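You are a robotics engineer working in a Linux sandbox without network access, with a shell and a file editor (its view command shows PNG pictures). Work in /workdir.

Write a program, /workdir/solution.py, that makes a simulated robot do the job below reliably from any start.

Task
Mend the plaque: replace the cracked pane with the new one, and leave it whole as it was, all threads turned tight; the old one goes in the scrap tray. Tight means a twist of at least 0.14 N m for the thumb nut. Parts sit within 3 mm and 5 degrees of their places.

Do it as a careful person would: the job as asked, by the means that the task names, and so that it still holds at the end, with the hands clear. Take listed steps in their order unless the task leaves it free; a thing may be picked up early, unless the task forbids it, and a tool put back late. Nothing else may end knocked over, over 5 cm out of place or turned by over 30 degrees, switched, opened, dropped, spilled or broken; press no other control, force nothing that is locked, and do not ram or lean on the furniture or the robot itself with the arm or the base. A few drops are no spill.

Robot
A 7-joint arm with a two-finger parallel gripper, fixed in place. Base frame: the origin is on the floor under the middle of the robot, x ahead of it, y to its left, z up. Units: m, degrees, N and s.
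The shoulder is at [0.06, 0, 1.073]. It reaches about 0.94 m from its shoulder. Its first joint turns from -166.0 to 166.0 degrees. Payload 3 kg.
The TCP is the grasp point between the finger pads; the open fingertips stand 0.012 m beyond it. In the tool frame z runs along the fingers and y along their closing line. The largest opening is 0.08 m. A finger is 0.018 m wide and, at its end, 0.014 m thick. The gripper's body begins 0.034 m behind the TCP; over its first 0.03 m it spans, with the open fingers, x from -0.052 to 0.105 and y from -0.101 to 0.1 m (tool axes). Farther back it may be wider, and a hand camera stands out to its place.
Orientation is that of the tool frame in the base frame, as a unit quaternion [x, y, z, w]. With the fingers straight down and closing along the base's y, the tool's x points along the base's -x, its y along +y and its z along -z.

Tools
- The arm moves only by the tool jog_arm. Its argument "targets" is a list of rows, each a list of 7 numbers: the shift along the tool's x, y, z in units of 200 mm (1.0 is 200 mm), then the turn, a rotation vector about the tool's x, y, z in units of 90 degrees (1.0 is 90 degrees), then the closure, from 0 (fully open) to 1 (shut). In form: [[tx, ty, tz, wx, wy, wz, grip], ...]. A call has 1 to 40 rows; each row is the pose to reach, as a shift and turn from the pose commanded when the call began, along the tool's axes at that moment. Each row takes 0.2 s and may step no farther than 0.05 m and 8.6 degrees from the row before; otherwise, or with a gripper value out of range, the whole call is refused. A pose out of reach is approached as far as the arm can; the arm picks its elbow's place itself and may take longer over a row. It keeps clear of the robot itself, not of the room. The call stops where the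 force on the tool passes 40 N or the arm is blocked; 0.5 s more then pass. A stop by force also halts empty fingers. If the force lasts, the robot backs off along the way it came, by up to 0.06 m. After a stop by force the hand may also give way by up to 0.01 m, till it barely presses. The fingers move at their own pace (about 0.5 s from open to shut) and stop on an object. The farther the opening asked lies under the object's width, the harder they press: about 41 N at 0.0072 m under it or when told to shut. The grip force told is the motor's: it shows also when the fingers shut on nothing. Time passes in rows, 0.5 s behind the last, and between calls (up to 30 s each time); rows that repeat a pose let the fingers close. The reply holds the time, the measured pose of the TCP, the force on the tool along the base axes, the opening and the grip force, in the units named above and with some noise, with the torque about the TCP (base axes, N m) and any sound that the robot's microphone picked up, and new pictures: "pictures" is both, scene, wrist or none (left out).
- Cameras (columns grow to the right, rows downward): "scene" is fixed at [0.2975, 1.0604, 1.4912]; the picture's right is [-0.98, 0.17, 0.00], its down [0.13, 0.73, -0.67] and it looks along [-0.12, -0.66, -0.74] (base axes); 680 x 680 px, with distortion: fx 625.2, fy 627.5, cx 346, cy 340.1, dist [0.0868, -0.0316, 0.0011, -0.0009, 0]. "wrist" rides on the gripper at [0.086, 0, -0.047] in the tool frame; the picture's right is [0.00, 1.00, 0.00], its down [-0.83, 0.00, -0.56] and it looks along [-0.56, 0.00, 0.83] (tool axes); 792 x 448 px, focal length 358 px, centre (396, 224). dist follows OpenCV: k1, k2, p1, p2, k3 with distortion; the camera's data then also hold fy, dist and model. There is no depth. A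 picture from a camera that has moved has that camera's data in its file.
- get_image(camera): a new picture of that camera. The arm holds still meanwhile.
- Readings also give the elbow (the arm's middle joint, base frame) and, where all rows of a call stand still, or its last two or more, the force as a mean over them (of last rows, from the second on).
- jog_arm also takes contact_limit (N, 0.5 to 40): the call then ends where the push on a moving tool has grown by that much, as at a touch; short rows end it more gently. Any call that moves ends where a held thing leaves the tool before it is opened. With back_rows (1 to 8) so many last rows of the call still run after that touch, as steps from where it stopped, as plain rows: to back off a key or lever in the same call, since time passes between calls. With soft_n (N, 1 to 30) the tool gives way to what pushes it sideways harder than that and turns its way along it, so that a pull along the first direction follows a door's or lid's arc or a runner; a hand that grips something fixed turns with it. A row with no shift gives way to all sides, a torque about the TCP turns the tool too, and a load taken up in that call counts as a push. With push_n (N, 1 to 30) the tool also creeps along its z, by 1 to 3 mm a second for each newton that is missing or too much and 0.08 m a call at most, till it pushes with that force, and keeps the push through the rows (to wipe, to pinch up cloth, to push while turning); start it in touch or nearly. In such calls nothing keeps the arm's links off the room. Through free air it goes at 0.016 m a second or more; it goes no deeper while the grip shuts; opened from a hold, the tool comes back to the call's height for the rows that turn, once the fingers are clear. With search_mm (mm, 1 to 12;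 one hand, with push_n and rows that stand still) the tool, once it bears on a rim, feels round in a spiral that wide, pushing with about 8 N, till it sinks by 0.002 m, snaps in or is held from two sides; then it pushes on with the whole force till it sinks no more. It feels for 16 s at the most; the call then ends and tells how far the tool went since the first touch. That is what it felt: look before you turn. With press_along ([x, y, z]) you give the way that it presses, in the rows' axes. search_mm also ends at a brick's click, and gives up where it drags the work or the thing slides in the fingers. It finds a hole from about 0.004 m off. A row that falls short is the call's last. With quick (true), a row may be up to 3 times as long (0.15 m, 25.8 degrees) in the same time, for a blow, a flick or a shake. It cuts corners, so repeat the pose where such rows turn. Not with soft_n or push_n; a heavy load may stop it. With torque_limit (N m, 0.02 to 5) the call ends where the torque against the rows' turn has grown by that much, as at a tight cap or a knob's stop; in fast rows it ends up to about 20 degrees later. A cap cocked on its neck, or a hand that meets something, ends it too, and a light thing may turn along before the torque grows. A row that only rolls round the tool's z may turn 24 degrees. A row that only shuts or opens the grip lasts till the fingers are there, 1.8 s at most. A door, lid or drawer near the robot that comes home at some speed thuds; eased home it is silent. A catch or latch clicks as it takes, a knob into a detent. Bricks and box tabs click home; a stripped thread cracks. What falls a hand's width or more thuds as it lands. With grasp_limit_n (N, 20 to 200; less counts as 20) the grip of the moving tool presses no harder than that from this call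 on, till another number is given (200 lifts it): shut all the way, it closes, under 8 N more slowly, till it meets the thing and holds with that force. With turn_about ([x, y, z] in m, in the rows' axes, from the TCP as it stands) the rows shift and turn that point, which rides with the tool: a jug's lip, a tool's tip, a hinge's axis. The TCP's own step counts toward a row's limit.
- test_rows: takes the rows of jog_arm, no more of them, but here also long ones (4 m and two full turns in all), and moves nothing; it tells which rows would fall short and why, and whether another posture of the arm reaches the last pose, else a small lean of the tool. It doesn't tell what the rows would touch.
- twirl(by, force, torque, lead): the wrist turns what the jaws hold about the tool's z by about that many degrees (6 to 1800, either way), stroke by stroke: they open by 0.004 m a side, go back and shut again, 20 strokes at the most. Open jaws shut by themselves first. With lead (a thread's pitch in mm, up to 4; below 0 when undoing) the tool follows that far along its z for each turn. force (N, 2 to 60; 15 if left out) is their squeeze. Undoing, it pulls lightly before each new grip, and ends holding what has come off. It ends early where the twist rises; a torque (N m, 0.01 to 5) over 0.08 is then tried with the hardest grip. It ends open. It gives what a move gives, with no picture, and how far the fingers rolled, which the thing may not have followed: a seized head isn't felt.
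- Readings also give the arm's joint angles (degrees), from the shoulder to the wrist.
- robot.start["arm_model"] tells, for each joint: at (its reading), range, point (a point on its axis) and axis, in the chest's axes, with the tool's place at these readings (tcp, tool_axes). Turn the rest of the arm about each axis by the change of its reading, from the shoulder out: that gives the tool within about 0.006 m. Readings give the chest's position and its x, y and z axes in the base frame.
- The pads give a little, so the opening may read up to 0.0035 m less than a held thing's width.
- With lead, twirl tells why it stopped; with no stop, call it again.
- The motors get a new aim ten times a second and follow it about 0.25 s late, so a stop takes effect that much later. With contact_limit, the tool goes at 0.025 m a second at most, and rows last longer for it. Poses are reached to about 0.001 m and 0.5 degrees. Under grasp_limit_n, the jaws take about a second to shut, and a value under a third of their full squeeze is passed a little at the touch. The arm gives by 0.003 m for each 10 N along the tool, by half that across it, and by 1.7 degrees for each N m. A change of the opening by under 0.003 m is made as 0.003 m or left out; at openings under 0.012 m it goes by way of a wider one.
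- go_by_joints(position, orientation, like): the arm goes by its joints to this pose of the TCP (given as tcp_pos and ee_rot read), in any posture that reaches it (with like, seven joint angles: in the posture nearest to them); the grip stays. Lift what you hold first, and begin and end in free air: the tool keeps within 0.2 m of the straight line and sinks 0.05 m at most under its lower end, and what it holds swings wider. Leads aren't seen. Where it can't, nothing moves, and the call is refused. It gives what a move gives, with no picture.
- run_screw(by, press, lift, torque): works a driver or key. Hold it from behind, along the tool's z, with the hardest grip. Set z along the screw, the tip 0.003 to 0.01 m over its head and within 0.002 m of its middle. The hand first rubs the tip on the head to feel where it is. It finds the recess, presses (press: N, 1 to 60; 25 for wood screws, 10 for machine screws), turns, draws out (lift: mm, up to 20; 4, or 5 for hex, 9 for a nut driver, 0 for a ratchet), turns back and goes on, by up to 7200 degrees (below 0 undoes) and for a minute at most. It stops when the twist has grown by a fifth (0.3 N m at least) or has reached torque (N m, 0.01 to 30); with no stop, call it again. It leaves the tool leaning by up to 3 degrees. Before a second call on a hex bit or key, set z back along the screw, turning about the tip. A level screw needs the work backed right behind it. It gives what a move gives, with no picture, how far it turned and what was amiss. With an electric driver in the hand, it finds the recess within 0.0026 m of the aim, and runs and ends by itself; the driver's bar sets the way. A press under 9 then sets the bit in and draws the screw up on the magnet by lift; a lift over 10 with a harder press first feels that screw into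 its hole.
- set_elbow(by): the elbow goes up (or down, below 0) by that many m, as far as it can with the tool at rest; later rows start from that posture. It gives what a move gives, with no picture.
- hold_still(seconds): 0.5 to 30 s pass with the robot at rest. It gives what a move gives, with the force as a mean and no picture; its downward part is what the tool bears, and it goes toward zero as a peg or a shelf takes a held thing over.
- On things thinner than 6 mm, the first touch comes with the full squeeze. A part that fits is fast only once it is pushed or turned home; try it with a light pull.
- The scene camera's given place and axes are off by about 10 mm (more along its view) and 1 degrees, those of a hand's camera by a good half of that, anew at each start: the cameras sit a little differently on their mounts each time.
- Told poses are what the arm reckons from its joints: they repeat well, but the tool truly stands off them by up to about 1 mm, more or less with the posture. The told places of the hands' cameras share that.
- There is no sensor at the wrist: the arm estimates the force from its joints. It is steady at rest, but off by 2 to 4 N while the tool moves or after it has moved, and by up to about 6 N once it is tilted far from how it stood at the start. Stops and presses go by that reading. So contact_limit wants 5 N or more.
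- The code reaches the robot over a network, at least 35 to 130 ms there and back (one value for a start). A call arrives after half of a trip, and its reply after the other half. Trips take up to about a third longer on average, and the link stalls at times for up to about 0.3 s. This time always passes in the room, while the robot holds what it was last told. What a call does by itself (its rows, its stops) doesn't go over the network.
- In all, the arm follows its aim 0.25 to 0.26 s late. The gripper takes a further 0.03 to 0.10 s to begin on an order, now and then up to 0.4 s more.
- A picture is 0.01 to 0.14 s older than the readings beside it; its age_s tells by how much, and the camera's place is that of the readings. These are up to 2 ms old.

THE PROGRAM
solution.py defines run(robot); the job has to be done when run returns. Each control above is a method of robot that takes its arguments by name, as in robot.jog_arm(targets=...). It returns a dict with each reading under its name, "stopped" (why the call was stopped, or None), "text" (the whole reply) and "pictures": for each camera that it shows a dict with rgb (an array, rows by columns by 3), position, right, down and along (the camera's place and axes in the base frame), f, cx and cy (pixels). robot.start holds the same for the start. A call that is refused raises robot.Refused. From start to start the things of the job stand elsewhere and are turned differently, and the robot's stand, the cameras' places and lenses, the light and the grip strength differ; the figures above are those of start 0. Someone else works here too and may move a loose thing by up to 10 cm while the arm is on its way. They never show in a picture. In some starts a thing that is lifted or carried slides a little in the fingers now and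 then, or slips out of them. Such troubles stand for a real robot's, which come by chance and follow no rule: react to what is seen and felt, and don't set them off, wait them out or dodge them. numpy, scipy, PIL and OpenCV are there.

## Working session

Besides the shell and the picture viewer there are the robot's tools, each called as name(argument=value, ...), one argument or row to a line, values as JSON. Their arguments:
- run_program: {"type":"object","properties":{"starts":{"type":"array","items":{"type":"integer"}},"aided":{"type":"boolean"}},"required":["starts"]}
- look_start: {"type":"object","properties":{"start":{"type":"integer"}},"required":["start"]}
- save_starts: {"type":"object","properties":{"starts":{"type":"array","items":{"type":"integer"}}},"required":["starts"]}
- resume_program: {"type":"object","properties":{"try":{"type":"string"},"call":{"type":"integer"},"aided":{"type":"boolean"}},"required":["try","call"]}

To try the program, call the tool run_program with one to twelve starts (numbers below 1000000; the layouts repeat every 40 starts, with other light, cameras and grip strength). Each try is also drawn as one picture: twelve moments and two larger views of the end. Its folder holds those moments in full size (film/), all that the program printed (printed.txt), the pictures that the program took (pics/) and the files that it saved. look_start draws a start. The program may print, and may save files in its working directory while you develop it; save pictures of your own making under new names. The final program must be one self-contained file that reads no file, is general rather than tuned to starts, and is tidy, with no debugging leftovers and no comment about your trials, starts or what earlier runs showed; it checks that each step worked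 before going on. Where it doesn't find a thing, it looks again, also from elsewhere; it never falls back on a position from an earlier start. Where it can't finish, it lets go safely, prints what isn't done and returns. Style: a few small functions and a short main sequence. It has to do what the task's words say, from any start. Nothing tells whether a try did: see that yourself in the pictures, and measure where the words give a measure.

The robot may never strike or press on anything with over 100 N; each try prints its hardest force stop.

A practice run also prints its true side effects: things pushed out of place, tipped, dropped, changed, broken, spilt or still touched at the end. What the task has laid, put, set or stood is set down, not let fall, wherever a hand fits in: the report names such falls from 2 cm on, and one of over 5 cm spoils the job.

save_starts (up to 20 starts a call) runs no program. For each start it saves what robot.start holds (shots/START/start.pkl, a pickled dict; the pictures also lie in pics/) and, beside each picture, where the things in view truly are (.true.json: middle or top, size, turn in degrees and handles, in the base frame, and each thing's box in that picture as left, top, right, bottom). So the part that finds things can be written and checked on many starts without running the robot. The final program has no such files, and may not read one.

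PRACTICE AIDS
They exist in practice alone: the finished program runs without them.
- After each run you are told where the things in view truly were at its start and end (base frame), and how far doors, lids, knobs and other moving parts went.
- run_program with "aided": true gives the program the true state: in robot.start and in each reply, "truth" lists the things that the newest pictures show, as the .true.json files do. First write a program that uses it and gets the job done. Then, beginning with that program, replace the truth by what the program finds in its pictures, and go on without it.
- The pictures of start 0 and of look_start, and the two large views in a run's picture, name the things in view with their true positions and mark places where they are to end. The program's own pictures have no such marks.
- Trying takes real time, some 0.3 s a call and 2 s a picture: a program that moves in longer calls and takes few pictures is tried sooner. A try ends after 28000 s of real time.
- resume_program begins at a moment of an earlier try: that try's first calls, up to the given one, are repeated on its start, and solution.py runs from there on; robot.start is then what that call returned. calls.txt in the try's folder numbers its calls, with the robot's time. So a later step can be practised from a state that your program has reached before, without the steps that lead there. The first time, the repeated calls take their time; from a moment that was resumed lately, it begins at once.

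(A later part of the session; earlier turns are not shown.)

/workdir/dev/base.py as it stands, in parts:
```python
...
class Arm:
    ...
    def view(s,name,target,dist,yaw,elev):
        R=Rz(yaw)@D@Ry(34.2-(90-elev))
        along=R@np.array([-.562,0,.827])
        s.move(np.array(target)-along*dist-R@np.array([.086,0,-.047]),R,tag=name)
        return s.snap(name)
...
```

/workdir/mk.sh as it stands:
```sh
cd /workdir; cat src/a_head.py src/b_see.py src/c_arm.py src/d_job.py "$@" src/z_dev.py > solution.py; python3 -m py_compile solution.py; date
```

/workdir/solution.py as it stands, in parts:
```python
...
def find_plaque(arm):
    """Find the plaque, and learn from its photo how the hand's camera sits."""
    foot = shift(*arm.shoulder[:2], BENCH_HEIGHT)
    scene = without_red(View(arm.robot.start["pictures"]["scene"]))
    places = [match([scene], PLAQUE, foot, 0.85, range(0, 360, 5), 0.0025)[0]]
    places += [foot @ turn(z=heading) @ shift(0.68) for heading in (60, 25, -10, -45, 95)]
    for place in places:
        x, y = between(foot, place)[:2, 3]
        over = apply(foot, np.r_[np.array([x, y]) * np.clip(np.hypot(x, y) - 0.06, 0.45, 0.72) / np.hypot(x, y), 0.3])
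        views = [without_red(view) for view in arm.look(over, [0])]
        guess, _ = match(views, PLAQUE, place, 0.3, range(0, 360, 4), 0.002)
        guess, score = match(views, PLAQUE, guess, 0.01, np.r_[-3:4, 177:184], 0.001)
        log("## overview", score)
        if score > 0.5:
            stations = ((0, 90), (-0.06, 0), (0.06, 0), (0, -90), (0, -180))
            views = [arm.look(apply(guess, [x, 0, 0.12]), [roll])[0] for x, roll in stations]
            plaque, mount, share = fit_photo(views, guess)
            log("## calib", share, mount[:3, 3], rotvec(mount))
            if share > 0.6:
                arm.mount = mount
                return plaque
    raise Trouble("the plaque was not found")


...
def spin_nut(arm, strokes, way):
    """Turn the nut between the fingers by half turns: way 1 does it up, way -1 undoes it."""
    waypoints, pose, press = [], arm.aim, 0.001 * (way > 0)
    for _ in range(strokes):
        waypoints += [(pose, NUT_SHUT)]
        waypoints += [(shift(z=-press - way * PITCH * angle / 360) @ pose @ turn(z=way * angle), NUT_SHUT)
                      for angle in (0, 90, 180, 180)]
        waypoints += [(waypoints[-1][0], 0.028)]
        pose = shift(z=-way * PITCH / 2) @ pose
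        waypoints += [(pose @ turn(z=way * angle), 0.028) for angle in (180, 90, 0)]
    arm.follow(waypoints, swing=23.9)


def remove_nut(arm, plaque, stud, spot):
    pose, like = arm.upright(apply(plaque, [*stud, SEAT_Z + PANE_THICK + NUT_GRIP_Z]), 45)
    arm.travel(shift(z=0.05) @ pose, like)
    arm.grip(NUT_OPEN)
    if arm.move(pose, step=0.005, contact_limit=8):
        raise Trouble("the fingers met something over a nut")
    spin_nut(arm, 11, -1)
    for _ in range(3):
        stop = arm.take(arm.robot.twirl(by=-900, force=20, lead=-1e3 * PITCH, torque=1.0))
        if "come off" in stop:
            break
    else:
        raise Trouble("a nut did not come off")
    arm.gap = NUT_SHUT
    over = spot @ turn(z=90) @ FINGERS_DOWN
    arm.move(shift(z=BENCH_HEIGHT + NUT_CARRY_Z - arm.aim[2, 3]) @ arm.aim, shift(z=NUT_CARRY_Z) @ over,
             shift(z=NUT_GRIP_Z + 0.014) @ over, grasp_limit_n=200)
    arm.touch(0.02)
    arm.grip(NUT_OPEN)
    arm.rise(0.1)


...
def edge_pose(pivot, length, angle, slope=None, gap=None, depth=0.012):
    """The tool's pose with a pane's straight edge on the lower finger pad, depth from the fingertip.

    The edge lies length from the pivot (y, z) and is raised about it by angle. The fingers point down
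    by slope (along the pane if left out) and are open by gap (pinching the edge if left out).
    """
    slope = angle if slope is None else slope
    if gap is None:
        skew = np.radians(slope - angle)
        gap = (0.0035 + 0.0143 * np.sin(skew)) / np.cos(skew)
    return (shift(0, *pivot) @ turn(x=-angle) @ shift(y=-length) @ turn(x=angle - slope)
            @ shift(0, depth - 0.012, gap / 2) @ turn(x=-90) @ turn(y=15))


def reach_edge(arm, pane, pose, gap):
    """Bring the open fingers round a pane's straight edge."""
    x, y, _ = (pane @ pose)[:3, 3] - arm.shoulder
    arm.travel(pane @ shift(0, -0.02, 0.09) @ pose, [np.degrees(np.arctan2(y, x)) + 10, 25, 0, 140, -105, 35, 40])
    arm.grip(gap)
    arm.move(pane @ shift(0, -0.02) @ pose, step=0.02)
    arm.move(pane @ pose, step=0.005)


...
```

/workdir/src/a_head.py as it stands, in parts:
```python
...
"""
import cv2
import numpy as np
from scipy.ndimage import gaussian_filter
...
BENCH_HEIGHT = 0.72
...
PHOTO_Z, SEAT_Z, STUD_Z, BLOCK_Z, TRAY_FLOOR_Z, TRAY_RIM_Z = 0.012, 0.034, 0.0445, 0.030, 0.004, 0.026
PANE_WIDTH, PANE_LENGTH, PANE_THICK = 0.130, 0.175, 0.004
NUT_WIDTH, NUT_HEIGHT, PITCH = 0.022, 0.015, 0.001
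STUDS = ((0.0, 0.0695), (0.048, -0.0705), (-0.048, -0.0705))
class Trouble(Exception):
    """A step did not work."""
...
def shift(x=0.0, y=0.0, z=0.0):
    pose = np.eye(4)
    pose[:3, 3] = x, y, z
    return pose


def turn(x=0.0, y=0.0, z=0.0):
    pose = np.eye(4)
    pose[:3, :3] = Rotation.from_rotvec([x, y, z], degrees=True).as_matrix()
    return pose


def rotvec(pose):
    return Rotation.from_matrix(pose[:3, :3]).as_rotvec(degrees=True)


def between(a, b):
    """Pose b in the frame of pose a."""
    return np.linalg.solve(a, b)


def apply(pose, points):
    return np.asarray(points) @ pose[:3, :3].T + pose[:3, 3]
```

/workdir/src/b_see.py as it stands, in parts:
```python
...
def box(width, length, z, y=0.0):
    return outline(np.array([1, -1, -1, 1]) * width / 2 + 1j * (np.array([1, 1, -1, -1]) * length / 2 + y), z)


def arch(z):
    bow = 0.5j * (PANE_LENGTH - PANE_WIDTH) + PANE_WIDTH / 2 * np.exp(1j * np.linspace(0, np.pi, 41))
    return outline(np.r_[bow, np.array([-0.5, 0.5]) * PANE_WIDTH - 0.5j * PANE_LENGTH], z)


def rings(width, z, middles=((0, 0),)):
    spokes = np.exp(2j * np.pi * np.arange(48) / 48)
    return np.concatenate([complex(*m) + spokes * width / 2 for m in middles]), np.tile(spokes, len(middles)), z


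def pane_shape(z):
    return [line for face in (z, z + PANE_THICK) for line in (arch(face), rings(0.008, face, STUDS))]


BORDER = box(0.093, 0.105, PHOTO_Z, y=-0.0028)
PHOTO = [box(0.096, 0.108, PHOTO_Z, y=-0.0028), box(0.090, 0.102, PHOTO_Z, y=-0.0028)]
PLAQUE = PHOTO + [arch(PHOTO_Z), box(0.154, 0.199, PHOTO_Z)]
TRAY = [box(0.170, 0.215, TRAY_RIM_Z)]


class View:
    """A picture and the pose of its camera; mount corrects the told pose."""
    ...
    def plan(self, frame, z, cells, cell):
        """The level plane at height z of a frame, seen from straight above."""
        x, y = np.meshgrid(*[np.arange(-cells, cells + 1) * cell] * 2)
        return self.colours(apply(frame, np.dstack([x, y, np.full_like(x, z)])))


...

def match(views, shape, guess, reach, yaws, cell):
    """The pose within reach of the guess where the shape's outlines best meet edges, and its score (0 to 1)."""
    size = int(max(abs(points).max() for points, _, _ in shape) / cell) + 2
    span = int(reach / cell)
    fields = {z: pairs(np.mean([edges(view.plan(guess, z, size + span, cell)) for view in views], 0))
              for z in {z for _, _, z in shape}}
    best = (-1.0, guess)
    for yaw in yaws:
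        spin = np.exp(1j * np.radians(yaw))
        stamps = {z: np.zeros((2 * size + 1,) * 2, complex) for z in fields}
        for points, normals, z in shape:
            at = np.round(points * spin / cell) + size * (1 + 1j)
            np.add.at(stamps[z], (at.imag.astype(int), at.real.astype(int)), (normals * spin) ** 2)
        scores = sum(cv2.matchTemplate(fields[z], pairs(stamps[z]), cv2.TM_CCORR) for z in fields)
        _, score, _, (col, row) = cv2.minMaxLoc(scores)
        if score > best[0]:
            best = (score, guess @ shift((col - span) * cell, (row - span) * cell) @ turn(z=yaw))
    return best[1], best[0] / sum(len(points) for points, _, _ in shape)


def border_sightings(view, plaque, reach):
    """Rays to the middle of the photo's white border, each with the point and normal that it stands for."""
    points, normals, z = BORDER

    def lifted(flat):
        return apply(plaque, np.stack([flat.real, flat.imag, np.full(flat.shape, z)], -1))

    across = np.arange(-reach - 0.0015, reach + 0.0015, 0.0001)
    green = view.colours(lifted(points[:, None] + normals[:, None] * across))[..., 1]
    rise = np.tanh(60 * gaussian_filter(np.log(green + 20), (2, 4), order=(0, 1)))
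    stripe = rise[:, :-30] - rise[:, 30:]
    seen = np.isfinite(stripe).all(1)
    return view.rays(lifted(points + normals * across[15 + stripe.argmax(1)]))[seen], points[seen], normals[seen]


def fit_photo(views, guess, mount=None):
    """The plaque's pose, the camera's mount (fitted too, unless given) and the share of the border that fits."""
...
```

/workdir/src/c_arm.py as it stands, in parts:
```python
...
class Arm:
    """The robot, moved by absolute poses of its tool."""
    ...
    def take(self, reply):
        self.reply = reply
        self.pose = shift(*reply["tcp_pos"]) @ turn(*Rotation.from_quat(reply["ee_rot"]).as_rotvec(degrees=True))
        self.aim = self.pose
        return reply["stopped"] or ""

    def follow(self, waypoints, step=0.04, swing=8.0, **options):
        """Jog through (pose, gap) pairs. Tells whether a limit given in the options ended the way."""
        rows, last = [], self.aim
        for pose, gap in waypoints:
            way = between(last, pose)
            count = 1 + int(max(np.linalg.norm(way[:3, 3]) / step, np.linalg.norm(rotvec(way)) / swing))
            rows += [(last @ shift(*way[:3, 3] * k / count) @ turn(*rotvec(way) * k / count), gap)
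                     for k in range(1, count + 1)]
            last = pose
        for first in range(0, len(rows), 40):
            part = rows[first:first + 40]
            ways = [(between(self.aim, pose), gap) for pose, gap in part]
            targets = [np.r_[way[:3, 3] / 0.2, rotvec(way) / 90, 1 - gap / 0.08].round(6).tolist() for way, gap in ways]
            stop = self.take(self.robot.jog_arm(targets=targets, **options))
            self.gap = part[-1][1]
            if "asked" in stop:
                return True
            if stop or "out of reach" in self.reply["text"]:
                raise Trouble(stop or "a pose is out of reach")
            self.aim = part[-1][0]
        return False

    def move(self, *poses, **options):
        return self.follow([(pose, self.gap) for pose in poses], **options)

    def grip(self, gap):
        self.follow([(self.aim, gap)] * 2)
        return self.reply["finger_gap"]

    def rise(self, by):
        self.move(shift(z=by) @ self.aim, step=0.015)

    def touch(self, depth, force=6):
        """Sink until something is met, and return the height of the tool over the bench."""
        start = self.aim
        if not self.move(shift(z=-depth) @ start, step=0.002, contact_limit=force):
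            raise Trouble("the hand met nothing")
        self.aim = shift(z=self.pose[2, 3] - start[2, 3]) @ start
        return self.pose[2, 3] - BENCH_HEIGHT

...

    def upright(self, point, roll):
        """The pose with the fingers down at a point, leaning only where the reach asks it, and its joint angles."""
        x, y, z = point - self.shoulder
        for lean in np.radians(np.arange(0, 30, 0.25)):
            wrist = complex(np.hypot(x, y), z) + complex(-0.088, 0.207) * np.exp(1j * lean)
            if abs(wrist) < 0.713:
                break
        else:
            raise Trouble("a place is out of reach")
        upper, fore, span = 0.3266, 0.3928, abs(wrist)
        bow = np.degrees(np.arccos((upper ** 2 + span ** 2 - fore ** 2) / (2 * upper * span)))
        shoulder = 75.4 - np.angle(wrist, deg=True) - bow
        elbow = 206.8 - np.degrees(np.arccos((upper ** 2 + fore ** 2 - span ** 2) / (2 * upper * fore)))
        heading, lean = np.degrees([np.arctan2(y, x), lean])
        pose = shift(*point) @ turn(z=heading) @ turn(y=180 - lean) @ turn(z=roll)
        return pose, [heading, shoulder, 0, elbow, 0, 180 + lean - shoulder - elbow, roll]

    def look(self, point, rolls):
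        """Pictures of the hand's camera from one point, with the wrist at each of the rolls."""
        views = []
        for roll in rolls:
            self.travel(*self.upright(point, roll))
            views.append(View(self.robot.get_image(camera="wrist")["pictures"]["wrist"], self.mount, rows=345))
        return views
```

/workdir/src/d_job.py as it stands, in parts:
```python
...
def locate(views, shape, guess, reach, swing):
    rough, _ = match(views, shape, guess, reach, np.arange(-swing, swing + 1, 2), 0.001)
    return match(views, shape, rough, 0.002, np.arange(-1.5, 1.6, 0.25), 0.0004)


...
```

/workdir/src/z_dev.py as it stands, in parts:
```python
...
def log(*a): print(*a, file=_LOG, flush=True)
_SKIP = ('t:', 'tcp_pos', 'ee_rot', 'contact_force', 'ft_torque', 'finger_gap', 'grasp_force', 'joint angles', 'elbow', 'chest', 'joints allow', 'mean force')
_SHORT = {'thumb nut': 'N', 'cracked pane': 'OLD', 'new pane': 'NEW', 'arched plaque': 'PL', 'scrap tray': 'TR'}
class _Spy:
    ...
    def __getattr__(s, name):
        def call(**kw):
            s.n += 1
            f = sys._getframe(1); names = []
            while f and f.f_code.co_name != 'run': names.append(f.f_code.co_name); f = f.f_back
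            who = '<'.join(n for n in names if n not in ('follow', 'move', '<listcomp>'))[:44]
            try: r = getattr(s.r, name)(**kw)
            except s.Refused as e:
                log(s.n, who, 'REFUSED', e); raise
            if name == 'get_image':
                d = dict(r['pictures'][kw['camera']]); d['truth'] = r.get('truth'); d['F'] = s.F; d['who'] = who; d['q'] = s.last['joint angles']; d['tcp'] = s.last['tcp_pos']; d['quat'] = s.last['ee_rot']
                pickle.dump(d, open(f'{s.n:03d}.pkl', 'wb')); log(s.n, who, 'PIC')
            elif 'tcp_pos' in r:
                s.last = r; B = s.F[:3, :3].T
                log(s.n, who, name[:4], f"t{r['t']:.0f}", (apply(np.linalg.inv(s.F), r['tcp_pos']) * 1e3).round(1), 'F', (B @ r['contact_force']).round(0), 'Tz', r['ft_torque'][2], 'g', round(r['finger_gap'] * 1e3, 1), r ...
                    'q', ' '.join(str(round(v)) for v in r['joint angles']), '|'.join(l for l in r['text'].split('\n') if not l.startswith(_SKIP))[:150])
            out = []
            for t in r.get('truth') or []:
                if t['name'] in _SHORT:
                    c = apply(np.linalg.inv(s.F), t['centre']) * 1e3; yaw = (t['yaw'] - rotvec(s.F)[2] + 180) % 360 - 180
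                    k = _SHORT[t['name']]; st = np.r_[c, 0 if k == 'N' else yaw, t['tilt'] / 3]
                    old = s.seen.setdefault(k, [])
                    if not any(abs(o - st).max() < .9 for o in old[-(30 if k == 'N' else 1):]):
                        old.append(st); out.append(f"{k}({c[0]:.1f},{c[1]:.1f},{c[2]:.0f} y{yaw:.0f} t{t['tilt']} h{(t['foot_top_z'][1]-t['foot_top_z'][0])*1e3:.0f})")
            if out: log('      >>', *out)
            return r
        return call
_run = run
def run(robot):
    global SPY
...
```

```bash
cd /workdir && cp -r src src_v1 && python3 - <<'E'
import re
p='src/b_see.py'; s=open(p).read()
s=s.replace('''TRAY = [box(0.170, 0.215, TRAY_RIM_Z)]
''','''TRAY = [box(0.170, 0.215, TRAY_RIM_Z)]
BLOCK = [box(0.060, 0.090, BLOCK_Z)]
''')
s=s.replace('''BORDER = box(''','''def nut_shape(z):
    return [rings(0.0195, z + NUT_HEIGHT)]


BORDER = box(''')
s=s.replace("def match(views, shape, guess, reach, yaws, cell):","def match(views, shape, guess, reach, yaws, cell, avoid=()):")
s=s.replace('''        _, score, _, (col, row) = cv2.minMaxLoc(scores)
''','''        for pose in avoid:
            col, row = between(guess, pose)[:2, 3] / cell + span
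            cv2.circle(scores, (int(col), int(row)), int(0.015 / cell), 0, -1)
        _, score, _, (col, row) = cv2.minMaxLoc(scores)
''')
s=s.replace('''def border_sightings(''','''def locate(views, shape, guess, reach, swing=0, avoid=()):
    """Match a shape coarsely within reach and swing of the guess, then finely."""
    rough, _ = match(views, shape, guess, reach, np.arange(-swing, swing + 1, 2), 0.001, avoid)
    return match(views, shape, rough, 0.002, np.arange(-1.5, 1.6, 0.25) if swing else [0], 0.0004)


def border_sightings(''')
open(p,'w').write(s)

p='src/c_arm.py'; s=open(p).read()
s=s.replace('''Tells whether a limit given in the options ended the way."""''','''With a contact_limit, tells whether something was met."""''')
s=s.replace('''if "asked" in stop:''','''if "force" in stop and "contact_limit" in options:''')
a=s.index('    def touch('); b=s.index('    def upright(')
s=s[:a]+'''    def holds(self, width):
        return abs(self.reply["finger_gap"] - width + 0.0005) < 0.002

    def touch(self, depth):
        """Sink till something is met twice at one height, and return that height of the tool over the bench."""
        goal, last = shift(z=-depth) @ self.aim, np.inf
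        for _ in range(8):
            if not self.move(goal, step=0.001, contact_limit=5):
                break
            height = self.pose[2, 3]
            self.aim = shift(z=height - goal[2, 3]) @ goal
            if abs(height - last) < 0.001:
                return height - BENCH_HEIGHT
            last = height
        raise Trouble("the hand met nothing")

    def twist(self):
        """The torque on the tool about its z, at rest."""
        return np.dot(self.robot.hold_still(seconds=1)["ft_torque"], self.pose[:3, 2])

    def let_go(self):
        """Set down what the fingers hold, and draw them clear."""
        self.take(self.robot.hold_still(seconds=0.5))
        if self.reply["grasp_force"] > 5 and self.reply["finger_gap"] > 0.002:
            with suppress(Trouble):
                self.touch(self.pose[2, 3] - BENCH_HEIGHT)
        with suppress(Trouble):
            self.grip(0.036)
            self.move(self.aim @ shift(z=-0.025), step=0.005)
        with suppress(Trouble):
            self.rise(max(0.0, BENCH_HEIGHT + 0.16 - self.pose[2, 3]))

    def travel(self, pose, like):
        """Go by the joints, to a posture like the one given."""
        stop = self.take(self.robot.go_by_joints(
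            position=pose[:3, 3].tolist(), orientation=Rotation.from_matrix(pose[:3, :3]).as_quat().tolist(),
            like=[float(angle) for angle in like]))
        if stop:
            raise Trouble(stop)
        self.aim = pose

    def come_round(self, point):
        """Go to a point; if the robot's own body bars the way, pass behind it and come from the right."""
        with suppress(self.robot.Refused):
            return self.travel(*self.upright(point, 0))
        for _ in range(8):
            x, y, _ = self.aim[:3, 3] - self.shoulder
            back = self.shoulder + apply(turn(z=np.degrees(np.arctan2(y, x)) + 10), [0.5, 0, 0.03])
            with suppress(Trouble):
                self.move(self.upright(back, self.reply["joint angles"][6])[0])
            with suppress(self.robot.Refused):
                self.travel(*self.upright(self.shoulder + [0.2, -0.35, 0.13], 0))
                break
        return self.travel(*self.upright(point, 0))

'''+s[b:]
a=s.index('    def look(')
s=s[:a]+'''    def view(self, rows=345):
        """A picture of the hand's camera; the rows left out show the fingers."""
        return View(self.robot.get_image(camera="wrist")["pictures"]["wrist"], self.mount, rows)

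    def look(self, frame, height, rolls=(90, -90)):
        """Views from a height over a frame's origin, with the wrist at each of the rolls."""
        views = []
        for roll in sorted(rolls, key=lambda roll: abs(roll - self.reply["joint angles"][6])):
            self.travel(*self.upright(apply(frame, [0, 0, height]), roll))
            views.append(self.view())
        return views
'''
open(p,'w').write(s)
p='src/a_head.py'; s=open(p).read()
s=s.replace('import cv2\n','from contextlib import suppress\n\nimport cv2\n')
open(p,'w').write(s)
E
cat > dev/to.py <<'E'
import pickle,glob,sys,numpy as np,re
exec(''.join(open(f'/workdir/src/{n}.py').read() for n in ('a_head','b_see')))
np.set_printoptions(precision=2,suppress=True,linewidth=200)
def load(R):
    P={int(f[-7:-4]):pickle.load(open(f,'rb')) for f in sorted(glob.glob(R+'/*.pkl'))}
    cal=[p for p in P.values() if 'find_plaque' in p['who']][-5:]
    plaque,mount,_=fit_photo([View(p,rows=345) for p in cal],cal[0]['F'])
    return P,plaque,mount
def one(R):
    P,plaque,mount=load(R); out=[R[-8:]]
    V=lambda ps:[View(p,mount,345) for p in ps]
    ag=[p for p in P.values() if 'again' in p['who']]
    last=list(P.values())[-2:]
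    for vs in (V(last),V(ag[:2])):
        for st in STUDS:
            zs=np.arange(-.002,.008,.0005)
            sc=[match(vs,nut_shape(.038+z),plaque@shift(*st),.003,[0],.0004)[1] for z in zs]
            out.append(f'{zs[np.argmax(sc)]*1e3:.1f}:{max(sc):.2f}')
        out.append('|')
    vs=V([p for p in P.values() if p['who']=='look'][:2])
    tray,s=locate(vs,TRAY,plaque@shift(.24),.12,30); out.append(f'tray {s:.2f}')
    out.append(np.array([locate(vs,pane_shape(z),tray,.06,20)[1] for z in (.004,.012,.02)]))
    p=[p for p in P.values() if p['who']=='lay_in_tray'][0]
    t2,s=locate([View(p,mount,345)],TRAY,tray,.12,30); out.append(f'held {s:.2f} {between(tray,t2)[:2,3]*1e3}')
    vs=V([p for p in P.values() if 'lift_new' in p['who']][:2])
    b,s=locate(vs,BLOCK,plaque@shift(-.2),.12,30); out.append(f'block {s:.2f} {between(plaque,b)[:2,3]*1e3} {rotvec(between(plaque,b))[2]:.1f}')
    out.append(np.array([locate(V(ag[2:4]),pane_shape(z),plaque,.06,20)[1] for z in (SEAT_Z,.039,STUD_Z)]))
    return ' '.join(map(str,out))
if __name__=='__main__':
    from multiprocessing import Pool
    for l in Pool(6).map(one,[f'/workdir/runs/018_start{s}' for s in (1,2,3,6,8,9,10,11,12,14,15)]): print(l)
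E
time python3 dev/to.py; nproc
```

```text
8_start1 0.5:0.72 0.0:0.92 -0.5:0.92 | 2.5:0.10 7.5:0.10 -2.0:0.07 | tray 0.65 [0.27 0.24 0.28] held 0.72 [ 0.6 10. ] block 0.57 [-199.2   -5.8] 0.0 [0.23 0.25 0.2 ]
8_start2 0.5:0.77 0.0:0.88 0.0:0.94 | 5.5:0.07 -0.5:0.10 7.0:0.10 | tray 0.68 [0.31 0.3  0.25] held 0.84 [1.  2.6] block 0.56 [-200.8   -4. ] -0.0 [0.23 0.2  0.18]
8_start3 1.5:0.11 0.5:0.92 0.0:0.95 | -1.5:0.10 7.5:0.09 -2.0:0.10 | tray 0.62 [0.21 0.15 0.22] held 0.70 [1.  4.8] block 0.54 [-200.4   -4.8] 0.0 [0.22 0.2  0.14]
8_start6 5.5:0.14 6.0:0.10 -2.0:0.07 | -1.0:0.14 -2.0:0.07 -0.5:0.08 | tray 0.67 [0.27 0.26 0.2 ] held 0.85 [0.  0.4] block 0.66 [-200.8   -6. ] 0.2 [0.25 0.26 0.15]
8_start8 0.0:0.72 -0.5:0.92 0.0:0.69 | -0.5:0.10 -2.0:0.06 -2.0:0.01 | tray 0.54 [0.21 0.23 0.26] held 0.71 [-0.  12.2] block 0.57 [-199.2   -7.6] 0.2 [0.23 0.23 0.17]
8_start9 0.0:0.70 -0.5:0.93 -1.0:0.95 | -2.0:0.12 -2.0:0.08 -2.0:0.07 | tray 0.55 [0.28 0.24 0.2 ] held 0.89 [ 2.2 -1.6] block 0.51 [-199.    -6.2] -0.0 [0.23 0.2  0.16]
_start10 1.5:0.69 2.0:0.93 1.0:0.97 | -1.5:0.10 7.5:0.07 7.5:0.09 | tray 0.68 [0.26 0.28 0.3 ] held 0.79 [-0.   0.2] block 0.58 [-200.4   -6.8] 0.2 [0.24 0.22 0.16]
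_start11 0.0:0.67 0.5:0.94 0.5:0.76 | -2.0:0.21 7.5:0.10 -2.0:0.13 | tray 0.61 [0.19 0.17 0.28] held 0.68 [-0.   3.2] block 0.56 [-200.8   -6.6] 0.0 [0.27 0.22 0.19]
_start12 5.5:0.11 0.0:0.92 0.0:0.92 | 2.5:0.10 1.0:0.15 7.5:0.10 | tray 0.64 [0.27 0.28 0.24] held 0.79 [0.  3.8] block 0.55 [-200.4   -5. ] -0.0 [0.23 0.21 0.19]
_start14 -0.5:0.69 0.0:0.96 0.0:0.96 | -1.5:0.15 7.5:0.09 7.5:0.09 | tray 0.65 [0.26 0.26 0.32] held 0.81 [1.6 0.2] block 0.50 [-199.2   -4. ] -0.0 [0.24 0.2  0.15]
_start15 4.0:0.15 0.5:0.90 0.0:0.88 | -1.5:0.14 -2.0:0.05 -2.0:0.13 | tray 0.60 [0.27 0.24 0.19] held 0.75 [1.  3.2] block 0.63 [-200.8   -5.2] 0.0 [0.24 0.22 0.19]
2
real	1m19.372s
user	1m32.321s
sys	0m3.671s
```

```bash
cd /workdir && cat > dev/to2.py <<'E'
from to import *
def one(R):
    P,plaque,mount=load(R); out=[R[-8:]]
    V=lambda ps:[View(p,mount,345) for p in ps]
    L=[p for p in P.values() if p['who']=='look']
    p=[p for p in P.values() if p['who']=='lay_in_tray'][0]
    T=[t for t in p['truth'] if t['name']=='scrap tray'][0]; true=shift(*T['centre'][:2],.72)@turn(z=T['yaw'])
    for sh in (TRAY,TRAY+[box(.162,.207,TRAY_RIM_Z)],TRAY+[box(.162,.207,TRAY_RIM_Z),box(.162,.207,TRAY_FLOOR_Z)]):
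        for vs in (V(L[:2]),V([p])):
            t2,s=locate(vs,sh,true,.03,4); out.append(f'{s:.2f}{(between(true,t2)[:2,3]*1e3).round().astype(int)}')
        out.append('|')
    out.append(np.array([locate(V(L[2:4]),pane_shape(z),true,.04,10)[1] for z in (.004,.012,.02)]))
    return ' '.join(map(str,out))
if __name__=='__main__':
    from multiprocessing import Pool
    for l in Pool(2).map(one,[f'/workdir/runs/018_start{s}' for s in (1,2,3,6,8,9,10,11,12,14,15)]): print(l)
E
cd dev; time python3 to2.py
```

```text
8_start1 0.64[0 1] 0.74[ 1 11] | 0.59[0 1] 0.58[ 0 14] | 0.55[0 1] 0.62[ 0 -3] | [0.74 0.38 0.32]
8_start2 0.68[0 0] 0.84[1 3] | 0.65[0 0] 0.78[1 0] | 0.59[0 0] 0.71[0 0] | [0.76 0.44 0.4 ]
8_start3 0.62[0 0] 0.69[1 5] | 0.55[0 0] 0.50[1 9] | 0.50[0 0] 0.48[0 5] | [0.65 0.33 0.31]
8_start6 0.67[1 0] 0.85[1 1] | 0.63[0 0] 0.79[0 0] | 0.57[0 0] 0.72[-1  0] | [0.79 0.42 0.41]
8_start8 0.55[0 0] 0.71[ 0 12] | 0.56[0 0] 0.58[ 0 16] | 0.49[0 0] 0.55[-1 -3] | [0.72 0.35 0.38]
8_start9 0.55[-2  0] 0.89[ 1 -2] | 0.53[-1  0] 0.72[ 0 -1] | 0.48[-1  0] 0.66[ 0 -1] | [0.69 0.37 0.3 ]
_start10 0.68[0 0] 0.79[0 0] | 0.67[0 0] 0.75[0 0] | 0.60[0 0] 0.69[-1 -1] | [0.76 0.43 0.39]
_start11 0.61[0 0] 0.68[0 3] | 0.48[0 0] 0.49[0 6] | 0.41[0 0] 0.45[-1  6] | [0.71 0.34 0.29]
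_start12 0.65[1 0] 0.78[0 4] | 0.59[1 0] 0.63[0 5] | 0.54[1 0] 0.55[-1  4] | [0.74 0.39 0.39]
_start14 0.65[-1 -1] 0.81[ 1 -1] | 0.55[ 0 -1] 0.67[0 0] | 0.51[-1 -1] 0.63[0 0] | [0.73 0.4  0.35]
_start15 0.60[1 0] 0.74[2 3] | 0.59[1 0] 0.67[1 3] | 0.53[1 0] 0.61[1 8] | [0.79 0.43 0.41]
real	0m57.470s
user	1m5.621s
sys	0m2.804s
```

```bash
cd /workdir/dev && cat > to3.py <<'E'
from to import *
ims=[]
for s in (1,10):
    P,plaque,mount=load(f'/workdir/runs/018_start{s}')
    p=[p for p in P.values() if p['who']=='lay_in_tray'][0]; L=[q for q in P.values() if q['who']=='look']
    T=[t for t in p['truth'] if t['name']=='scrap tray'][0]; true=shift(*T['centre'][:2],.72)@turn(z=T['yaw']); print(T['size'] if 'size' in T else T,p['age_s'],p['q'],rotvec(mount),mount[:3,3]*1e3)
    row=[]
    for q in (L[0],L[1],p):
        im=np.nan_to_num(View(q,mount,345).plan(true,TRAY_RIM_Z,250,.0005)).astype(np.uint8)
        for z in TRAY[0][0][::4]: im[int(250+z.imag/.0005),int(250+z.real/.0005)]=(0,255,0)
        row.append(im[::-1])
    ims.append(np.hstack(row))
cv2.imwrite('/workdir/pics/m.jpg',np.vstack(ims)[...,::-1])
E
python3 to3.py
```

```text
[0.17, 0.215, 0.026] 0.019 [29.9, 32.6, 10.9, 100.6, -35.8, 26.3, -71.9] [ 0.26 -0.66  0.4 ] [-1.41 -0.15 -3.59]
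[0.17, 0.215, 0.026] 0.113 [48.1, 13.9, -9.6, 128.9, -37.6, 17.4, -58.8] [ 0.41 -0.08 -0.17] [ 6.12 -5.79  1.52]
```

View /workdir/pics/m.jpg

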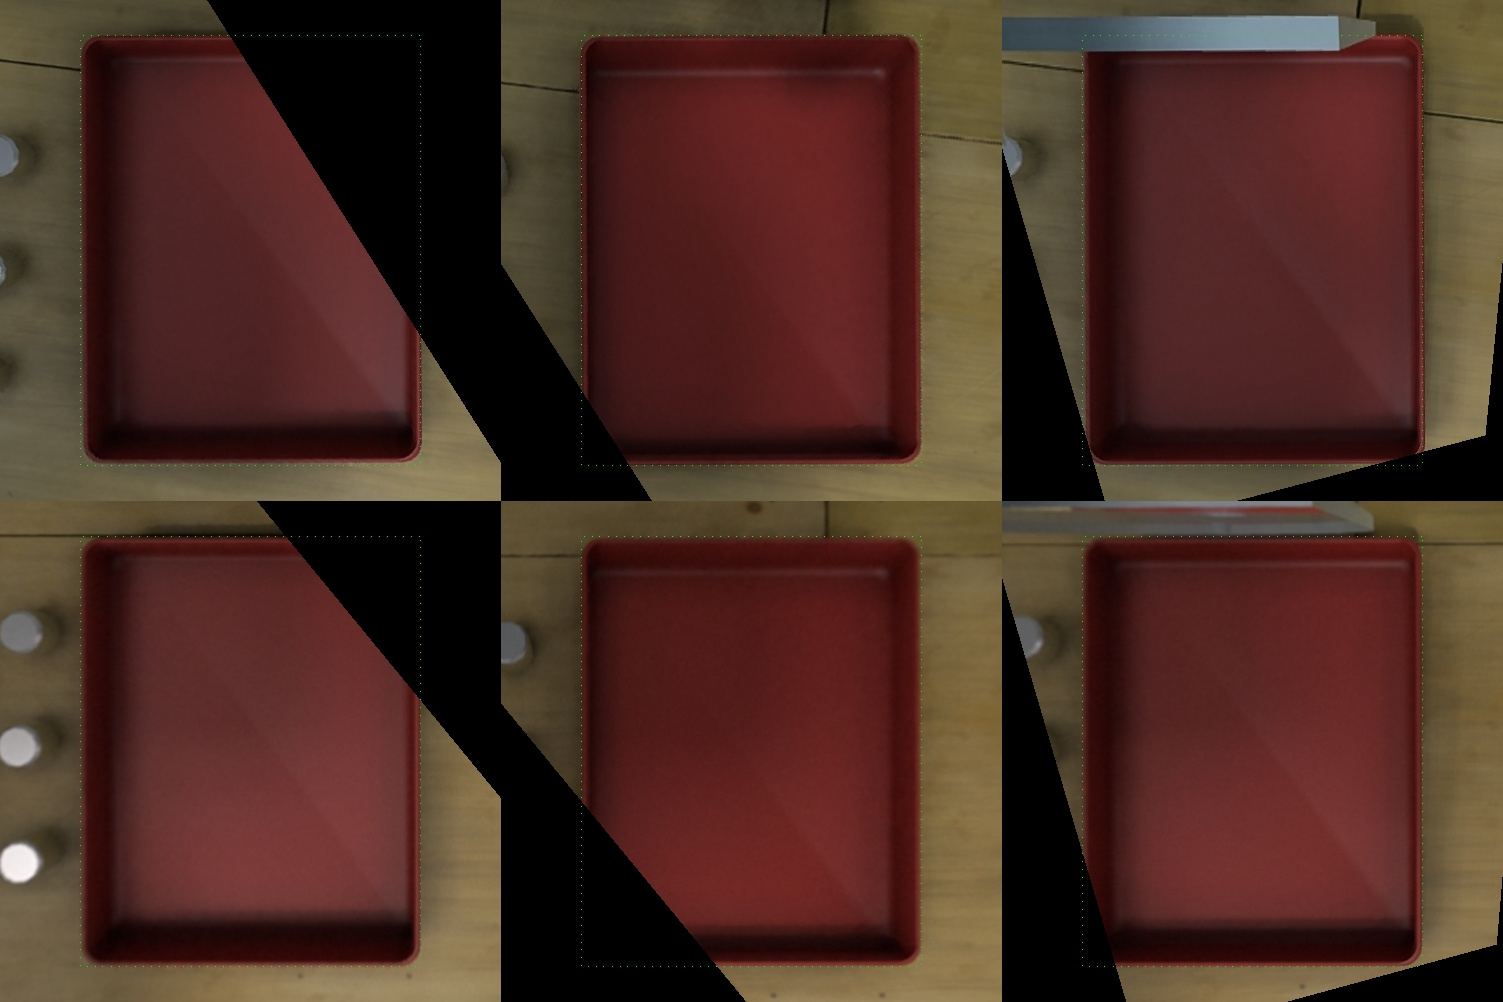

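```bash
cd /workdir && sed -i 's/box(0.170, 0.215, TRAY_RIM_Z)/box(0.168, 0.213, TRAY_RIM_Z)/' src/b_see.py && cat > src/d_job.py <<'E'

# ---------------------------------------------------------------- finding the things

def without_red(view):
    red = (view.rgb[..., 0] > 1.8 * view.rgb[..., 1] + 5).astype(np.uint8)
    view.rgb[cv2.dilate(cv2.erode(red, np.ones((5, 5))), np.ones((15, 15))) > 0] = np.nan
    return view


def find_plaque(arm, bench):
    """Find the plaque, and learn from its photo how the hand's camera sits."""
    foot = shift(*arm.shoulder[:2], BENCH_HEIGHT)
    scene = without_red(View(arm.robot.get_image(camera="scene")["pictures"]["scene"]))
    places = [match([scene], PLAQUE, foot, 0.85, range(0, 360, 5), 0.0025)[0]]
    places += [foot @ turn(z=heading) @ shift(0.68) for heading in (60, 25, -10, -45, 95)]
    for place in places:
        way = between(foot, place)[:2, 3]
        way *= np.clip(np.linalg.norm(way) - 0.06, 0.45, 0.72) / np.linalg.norm(way)
        arm.come_round(apply(foot, [*way, 0.3]))
        views = [without_red(arm.view())]
        guess, _ = match(views, PLAQUE, place, 0.3, range(0, 360, 4), 0.002)
        guess, score = match(views, PLAQUE, guess, 0.01, np.r_[-3:4, 177:184], 0.001)
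        if score > 0.5:
            stations = ((0, 90), (-0.06, 0), (0.06, 0), (0, -90), (0, -180))
            views = [arm.look(guess @ shift(x), 0.12, [roll])[0] for x, roll in stations]
            plaque, mount, share = fit_photo(views, guess)
            if share > 0.6:
                bench.plaque, arm.mount = plaque, mount
                return
    raise Trouble("the plaque was not found")


def view_plaque(arm, bench):
    """Look at the plaque, which has some play in its cradle, and note where it now lies."""
    views = arm.look(bench.plaque, 0.17)
    plaque, _, share = fit_photo(views, bench.plaque, arm.mount)
    if share > 0.5:
        bench.plaque = plaque
    return views


def search(arm, name, shapes, near, least_score, swing=0, avoid=()):
    """Look for one of the shapes from over a place and from round it. Returns its pose and index."""
    for x, y in ((0, 0), (0.1, 0), (-0.1, 0), (0, 0.08), (0.2, 0.04), (-0.2, 0.04)):
        place = near @ shift(x, y)
        for _ in range(3):
            views = arm.look(place, 0.17)
            finds = [locate(views, shape, place, 0.13, swing, avoid) for shape in shapes]
            best = np.argmax([score for _, score in finds])
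            pose, score = finds[best]
            if score > least_score and distance(place, pose) < 0.04:
                return pose, best
            if score < 0.7 * least_score or distance(place, pose) < 0.01:
                break
            place = pose
    raise Trouble(f"the {name} was not found")


# ---------------------------------------------------------------- the nuts

NUT_OPEN, NUT_LOOSE, NUT_SHUT = 0.036, 0.028, 0.016
NUT_GRIP_Z, NUT_CARRY_Z, NUT_SEAT_Z = 0.0145, 0.074, SEAT_Z + PANE_THICK
NUT_FLOORS = (0, TRAY_FLOOR_Z, TRAY_FLOOR_Z + PANE_THICK, PHOTO_Z, NUT_SEAT_Z)
NUT_SPOTS = ((0.115, -0.02), (0.115, -0.116), (0.115, -0.068))
TIGHT = 0.14
# The open fingers and the gripper's body, as boxes in the tool's frame: middle and half size.
HAND = (((0, 0, -0.011), (0.009, 0.034, 0.023)), ((0.0265, 0, -0.064), (0.0785, 0.101, 0.03)))


def clearest_grasp(arm, bench, nut):
    """The grasp of a loose nut, and its joint angles, that keeps the hand clear of the things around."""
    outlines = [(bench.plaque, line) for line in PLAQUE + [arch(NUT_SEAT_Z)]] + [(bench.tray, *TRAY)]
    outlines += [(other, rings(NUT_WIDTH, NUT_HEIGHT)) for other in bench.nuts.values()]
    points = np.vstack([apply(frame, np.c_[flat.real, flat.imag, np.full(len(flat), z)])
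                        for frame, (flat, _, z) in outlines])
    choices = []
    for height in (NUT_GRIP_Z, NUT_GRIP_Z + 0.006):
        for roll in range(-195, 31, 5):
            pose, like = arm.upright(apply(nut, [0, 0, height]), roll)
            local = apply(np.linalg.inv(pose), points)
            room = min((abs(local - middle) - half).max(1).min() for middle, half in HAND)
            choices.append(((min(room, 0.001), -height, min(room, 0.008), -abs(roll + 90)), pose, like))
    return max(choices, key=lambda choice: choice[0])[1:]


def close_on_nut(arm, pose):
    """Lower the open fingers to a pose and shut them. Tells whether they hold a nut."""
    if arm.move(pose, step=0.003, contact_limit=8):
        raise Trouble("the fingers met something on the way to a nut")
    arm.grip(NUT_SHUT)
    return arm.holds(NUT_WIDTH)


def pick_nut(arm, bench, number):
    near = bench.nuts.pop(number, bench.plaque @ shift(*NUT_SPOTS[number]))
    nut, floor = search(arm, "thumb nut", [nut_shape(z) for z in NUT_FLOORS], near, 0.55, avoid=bench.nuts.values())
    nut = nut @ shift(z=NUT_FLOORS[floor])
    pose, like = clearest_grasp(arm, bench, nut)
    arm.travel(shift(z=0.09) @ pose, like)
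    arm.grip(NUT_OPEN)
    arm.move(shift(z=0.025) @ pose, step=0.02)
    if match([arm.view(None)], nut_shape(0), nut, 0.003, [0], 0.0004)[1] < 0.35 or not close_on_nut(arm, pose):
        raise Trouble("a nut is no longer where it was seen")


def carry_nut(arm, *poses):
    lift = max(0.0, BENCH_HEIGHT + NUT_CARRY_Z - arm.aim[2, 3])
    arm.move(shift(z=lift) @ arm.aim, *poses, step=0.02, grasp_limit_n=200)
    if not arm.holds(NUT_WIDTH):
        raise Trouble("a nut has left the fingers")


def park_nut(arm, bench, number):
    spot = bench.plaque @ shift(*NUT_SPOTS[number])
    down = spot @ turn(x=180)
    carry_nut(arm, shift(z=NUT_CARRY_Z) @ down, shift(z=NUT_GRIP_Z + 0.014) @ down)
    arm.touch(0.02)
    arm.grip(NUT_OPEN)
    arm.rise(0.1)
    bench.nuts[number] = spot


def spin_nut(arm, strokes, way):
    """Turn the nut between the fingers by half turns: way 1 does it up, way -1 undoes it."""
    waypoints, pose, press = [], arm.aim, 0.001 * (way > 0)
    for _ in range(strokes):
        waypoints += [(pose, NUT_SHUT)]
        waypoints += [(shift(z=-press - way * PITCH * angle / 360) @ pose @ turn(z=way * angle), NUT_SHUT)
                      for angle in (0, 90, 180, 180)]
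        waypoints += [(waypoints[-1][0], NUT_LOOSE)]
        pose = shift(z=-way * PITCH / 2) @ pose
        waypoints += [(pose @ turn(z=way * angle), NUT_LOOSE) for angle in (180, 90, 0)]
    arm.follow(waypoints, swing=23.9)


def tighten_nut(arm, pose):
    """Turn on with the hardest grip till the fingers have twice let go of a tight twist."""
    tight_strokes = 0
    for _ in range(12):
        arm.move(pose, swing=23.9)
        arm.grip(0)
        if not arm.holds(NUT_WIDTH):
            break
        arm.move(pose @ turn(z=70), swing=12)
        loaded = arm.twist()
        arm.grip(NUT_LOOSE)
        tight_strokes += arm.twist() - loaded > TIGHT
        if tight_strokes == 2:
            return
    raise Trouble("a nut does not come tight")


def remove_nut(arm, bench, number):
    """Bring a nut from its stud, or from where it fell, to a spot beside the plaque."""
    pose, like = arm.upright(apply(bench.plaque, [*STUDS[number], NUT_SEAT_Z + NUT_GRIP_Z]), 45)
    arm.travel(shift(z=0.05) @ pose, like)
    arm.grip(NUT_OPEN)
    if close_on_nut(arm, pose):
        spin_nut(arm, 11, -1)
        if "come off" not in arm.take(arm.robot.twirl(by=-720, force=20, lead=-1e3 * PITCH, torque=1.0)):
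            raise Trouble("a nut did not come off")
        arm.gap = NUT_SHUT
    else:
        arm.let_go()
        pick_nut(arm, bench, number)
    park_nut(arm, bench, number)


def nut_over_seat(arm, bench, number):
    """How far the nut on a stud stands over its seat; None where the stud is bare."""
    views = view_plaque(arm, bench)
    stud = bench.plaque @ shift(*STUDS[number])
    score, rise = max((match(views, nut_shape(NUT_SEAT_Z + rise), stud, 0.003, [0], 0.0004)[1], rise)
                      for rise in np.arange(-0.002, 0.009, 0.0005))
    return rise if score > 0.35 else None


def fit_nut(arm, bench, number):
    if nut_over_seat(arm, bench, number) is not None:
        remove_nut(arm, bench, number)
    pick_nut(arm, bench, number)
    pose, _ = arm.upright(apply(bench.plaque, [*STUDS[number], NUT_SEAT_Z + NUT_GRIP_Z]), -135)
    carry_nut(arm, shift(z=NUT_CARRY_Z - NUT_SEAT_Z - NUT_GRIP_Z) @ pose)
    if abs(arm.touch(0.022) - STUD_Z - NUT_GRIP_Z) > 0.0025:
        park_nut(arm, bench, number)
        raise Trouble("a nut met its stud at the wrong height")
    spin_nut(arm, 12, 1)
    tighten_nut(arm, shift(z=0.001) @ pose)
    arm.grip(NUT_OPEN)
    arm.rise(0.06)
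    rise = nut_over_seat(arm, bench, number)
    if rise is None or rise > 0.0035:
        raise Trouble("a nut is not down on the pane")
    bench.nuts[number] = bench.plaque @ shift(*STUDS[number], NUT_SEAT_Z)


# ---------------------------------------------------------------- the panes

FAR_STUD_Y = STUDS[0][1]
EDGE_TO_HOLE = PANE_LENGTH / 2 + FAR_STUD_Y


def edge_pose(pivot, length, angle, slope=None, gap=None, depth=0.012):
    """The tool's pose with a pane's straight edge on the lower finger pad, depth from the fingertip.

    The edge lies length from the pivot (y, z) and is raised about it by angle. The fingers point down
    by slope (along the pane if left out) and are open by gap (pinching the edge if left out).
    """
    slope = angle if slope is None else slope
    if gap is None:
        skew = np.radians(slope - angle)
        gap = (0.0035 + 0.0143 * np.sin(skew)) / np.cos(skew)
    return (shift(0, *pivot) @ turn(x=-angle) @ shift(y=-length) @ turn(x=angle - slope)
            @ shift(0, depth - 0.012, gap / 2) @ turn(x=-90) @ turn(y=15))


def reach_edge(arm, pane, pose, gap):
    """Bring the open fingers round a pane's straight edge."""
    x, y, _ = (pane @ pose)[:3, 3] - arm.shoulder
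    arm.travel(pane @ shift(0, -0.02, 0.09) @ pose, [np.degrees(np.arctan2(y, x)) + 10, 25, 0, 140, -105, 35, 40])
    arm.grip(gap)
    arm.move(pane @ shift(0, -0.02) @ pose, step=0.02)
    arm.move(pane @ pose, step=0.005)


def carry_pane(arm, *poses, **options):
    arm.move(*poses, **options)
    if not arm.holds(PANE_THICK):
        raise Trouble("the pane is not in the fingers")


def slide_pane(arm, pane, goal, spot, wobble):
    """Press two fingertips on a spot of the pane and slide it to the goal, then feel round in a spiral."""
    pose, like = arm.upright(spot + [0, 0, 0.006], 0)
    arm.travel(shift(z=0.07) @ pose, like)
    arm.grip(0.024)
    arm.move(shift(z=0.018) @ pose, step=0.02)
    arm.touch(0.035)
    arm.rise(-0.004)
    spiral = [shift(0.00008 * k * np.cos(0.6 * k), 0.00008 * k * np.sin(0.6 * k), -0.0001 * k)
              for k in range(32 if wobble else 1)]
    arm.move(*[goal @ step @ between(pane, arm.aim) for step in spiral], step=0.003, swing=2)
    arm.rise(0.06)


def settle_pane(arm, goal, heights, prop_y, play):
    """Slide a pane that lies near the goal till it rests there, at the first of the heights.

    It is pressed at prop_y, over the middle of what bears it. Returns its pose, or None if it isn't there.
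    """
    for _ in range(5):
        views = arm.look(goal, 0.17)
        finds = [(*locate(views, pane_shape(z), goal, 0.07, 20), z) for z in heights]
        pane, score, z = max(finds, key=lambda find: find[1])
        if score < 0.33:
            return None
        if z == heights[0] and score > 0.48 and distance(goal, pane) < play:
            return pane
        spot = apply((goal + pane) / 2, [0, prop_y, z + PANE_THICK])
        slide_pane(arm, pane, goal, spot, wobble=len(heights) > 1)
    raise Trouble("a pane does not come to rest in its place")


def settle_on_plaque(arm, bench):
    view_plaque(arm, bench)
    return settle_pane(arm, bench.plaque, (SEAT_Z, SEAT_Z + 0.005, STUD_Z), np.mean(STUDS, 0)[1], 0.003) is not None


def lift_off_studs(arm, plaque):
    pivot, gap = (FAR_STUD_Y + 0.0065, SEAT_Z), 0.036
    length = PANE_LENGTH / 2 + pivot[0]
    reach_edge(arm, plaque, edge_pose(pivot, length, 0, 52, gap - 0.006, 0.011), gap)
    arm.move(*[plaque @ edge_pose(pivot, length, angle, 52, gap, 0.011) for angle in range(14)],
             *[plaque @ edge_pose(pivot, length, 13.5, slope, gap, 0.011) for slope in np.linspace(52, 19, 9)])
    arm.grip(0)
    carry_pane(arm, *[plaque @ edge_pose((FAR_STUD_Y, 0.0365 + 0.002 * k), EDGE_TO_HOLE, 19 - 0.7 * k)
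                      for k in range(1, 9)])
    arm.rise(0.01)
    carry_pane(arm, *[plaque @ edge_pose((0.087, 0.057), PANE_LENGTH, angle) for angle in np.linspace(14, 68, 10)])


def lay_in_tray(arm, bench):
    """Stand the held pane's tip in the tray, then let its edge down on the lower finger."""
    floor = TRAY_FLOOR_Z + 0.0005
    for _ in range(3):
        carry_pane(arm, bench.tray @ edge_pose((0.097, floor + 0.05), PANE_LENGTH, 68))
        view = arm.view()
        view.rgb[:, int(view.middle[0]) - 45:int(view.middle[0]) + 45] = np.nan  # the held pane, seen edge on
        seen, score = locate([view], TRAY, bench.tray, 0.13, 30)
        if score < 0.4 or distance(seen, bench.tray) < 0.008:
            break
        bench.tray = seen
    tray = bench.tray
    arm.move(tray @ edge_pose((0.097, floor + 0.012), PANE_LENGTH, 60))
    arm.move(tray @ edge_pose((0.097, floor), PANE_LENGTH, 60), step=0.003, contact_limit=8)
    arm.grip(0.05)
    steps = [(angle, slope, 0.05) for angle, slope in np.linspace((52, 60), (30, 66), 10)]
    steps += [(angle, 66, 0.06) for angle in np.linspace(30, 8, 10)]
    arm.follow([(tray @ edge_pose((0.1035, floor), PANE_LENGTH, *step, 0.017), step[2]) for step in steps])
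    arm.move(tray @ shift(y=-0.01) @ between(tray, arm.aim), step=0.002)
    arm.rise(0.12)


def lift_off_block(arm, pane):
    pivot = (0.068, BLOCK_Z)
    length = PANE_LENGTH / 2 + pivot[0]
    reach_edge(arm, pane, edge_pose(pivot, length, 0, 34, 0.020, 0.011), 0.026)
    arm.move(pane @ edge_pose(pivot, length, 0, 28), step=0.005)
    arm.grip(0)
    carry_pane(arm, *[pane @ edge_pose(pivot, length, *step) for step in np.linspace((3, 26), (16, 16), 4)], step=0.005)
    arm.rise(0.035)


def lay_on_studs(arm, plaque):
    """Hook the held pane's far hole over its stud, then lower the edge."""
    carry_pane(arm, plaque @ edge_pose((FAR_STUD_Y, 0.06), EDGE_TO_HOLE, 18), step=0.025)
    arm.move(plaque @ edge_pose((FAR_STUD_Y, STUD_Z), EDGE_TO_HOLE, 17), step=0.003)
    steps = ((15, 22), (13, 28), (10, 32), (7, 35), (4, 37), (1, 39))
    arm.move(*[plaque @ edge_pose((FAR_STUD_Y, STUD_Z), EDGE_TO_HOLE, *step) for step in steps],
             step=0.004, swing=3, contact_limit=20)
    arm.grip(0.03)
    arm.move(arm.aim @ shift(z=-0.025), step=0.005)
    arm.rise(0.1)


def find_tray(arm, bench):
    bench.tray, _ = search(arm, "scrap tray", [TRAY], bench.plaque @ shift(0.24), 0.45, swing=30)


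def scrap_old_pane(arm, bench):
    if settle_on_plaque(arm, bench):
        lift_off_studs(arm, bench.plaque)
        lay_in_tray(arm, bench)
    find_tray(arm, bench)
    if settle_pane(arm, bench.tray, (TRAY_FLOOR_Z, 0.015, TRAY_RIM_Z), 0, 0.03) is None:
        raise Trouble("the cracked pane is not in the tray")


def fit_new_pane(arm, bench):
    if settle_on_plaque(arm, bench):
        return
    block, _ = search(arm, "new pane's block", [BLOCK], bench.plaque @ shift(-0.2), 0.4, swing=30)
    pane = settle_pane(arm, block @ shift(y=-0.023), [BLOCK_Z], 0.009, 0.008)
    if pane is None:
        raise Trouble("the new pane is not on its block")
    lift_off_block(arm, pane)
    lay_on_studs(arm, bench.plaque)
    if not settle_on_plaque(arm, bench):
        raise Trouble("the new pane is not on the plaque")


# ---------------------------------------------------------------- the job

def attempt(arm, bench, step, *details):
    """Do a step; after trouble, let go and begin it anew. Tells whether it got done."""
    for _ in range(5):
        try:
            step(arm, bench, *details)
            return True
        except (Trouble, arm.robot.Refused) as trouble:
            print(f"{step.__name__}: {trouble}")
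            arm.let_go()
    return False


def run(robot):
    arm, bench = Arm(robot), SimpleNamespace(plaque=None, tray=None, nuts={})
    steps = [("find the plaque", find_plaque), ("find the scrap tray", find_tray)]
    steps += [(f"take off nut {number + 1}", remove_nut, number) for number in (0, 1, 2)]
    steps += [("scrap the cracked pane", scrap_old_pane), ("fit the new pane", fit_new_pane)]
    steps += [(f"do up nut {number + 1}", fit_nut, number) for number in (2, 1, 0)]
    while steps and attempt(arm, bench, *steps[0][1:]):
        steps.pop(0)
    print("Not done: " + ", ".join(step[0] for step in steps) if steps else "The plaque is mended.")
E
python3 - <<'E'
p='src/a_head.py'; s=open(p).read()
s=s.replace('from contextlib import suppress\n','from contextlib import suppress\nfrom types import SimpleNamespace\n')
s=s.replace('def apply(','''def distance(a, b):
    return np.linalg.norm(a[:3, 3] - b[:3, 3])


def apply(''')
open(p,'w').write(s)
p='src/z_dev.py'; s=open(p).read()
s=s.replace('_run = run\n','''def _where(p):
    w = between(SPY.F, p); return f"({w[0,3]*1e3:.1f},{w[1,3]*1e3:.1f} y{rotvec(w)[2]:.1f})"
def _watch(owner, name, show):
    inner = owner[name] if isinstance(owner, dict) else getattr(owner, name)
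    def outer(*a, **k):
        r = inner(*a, **k); log('##', name, show(r, a)); return r
    if isinstance(owner, dict): owner[name] = outer
    else: setattr(owner, name, outer)
_watch(globals(), 'locate', lambda r, a: f"z{a[1][0][2]*1e3:.0f} {_where(r[0])} {r[1]:.2f}")
_watch(globals(), 'fit_photo', lambda r, a: f"{_where(r[0])} {r[2]:.2f}")
_watch(globals(), 'nut_over_seat', lambda r, a: r)
_watch(globals(), 'clearest_grasp', lambda r, a: (r[1][6], round(r[0][2, 3] - .72, 4)))
_watch(Arm, 'twist', lambda r, a: round(r, 3))
_match = match
def match(*a, **k):
    r = _match(*a, **k)
    if sys._getframe(1).f_code.co_name in ('pick_nut', 'find_plaque'): log('## match', _where(r[0]), round(r[1], 2))
    return r
_print = print
def print(*a, **k):
    if 'file' not in k: _print('!!', *a, file=_LOG, flush=True)
    _print(*a, **k)
_run = run
''').replace("'<listcomp>')","'<listcomp>', 'outer', 'attempt')")
open(p,'w').write(s)
E
./mk.sh
```

```text
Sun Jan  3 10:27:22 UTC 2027
```

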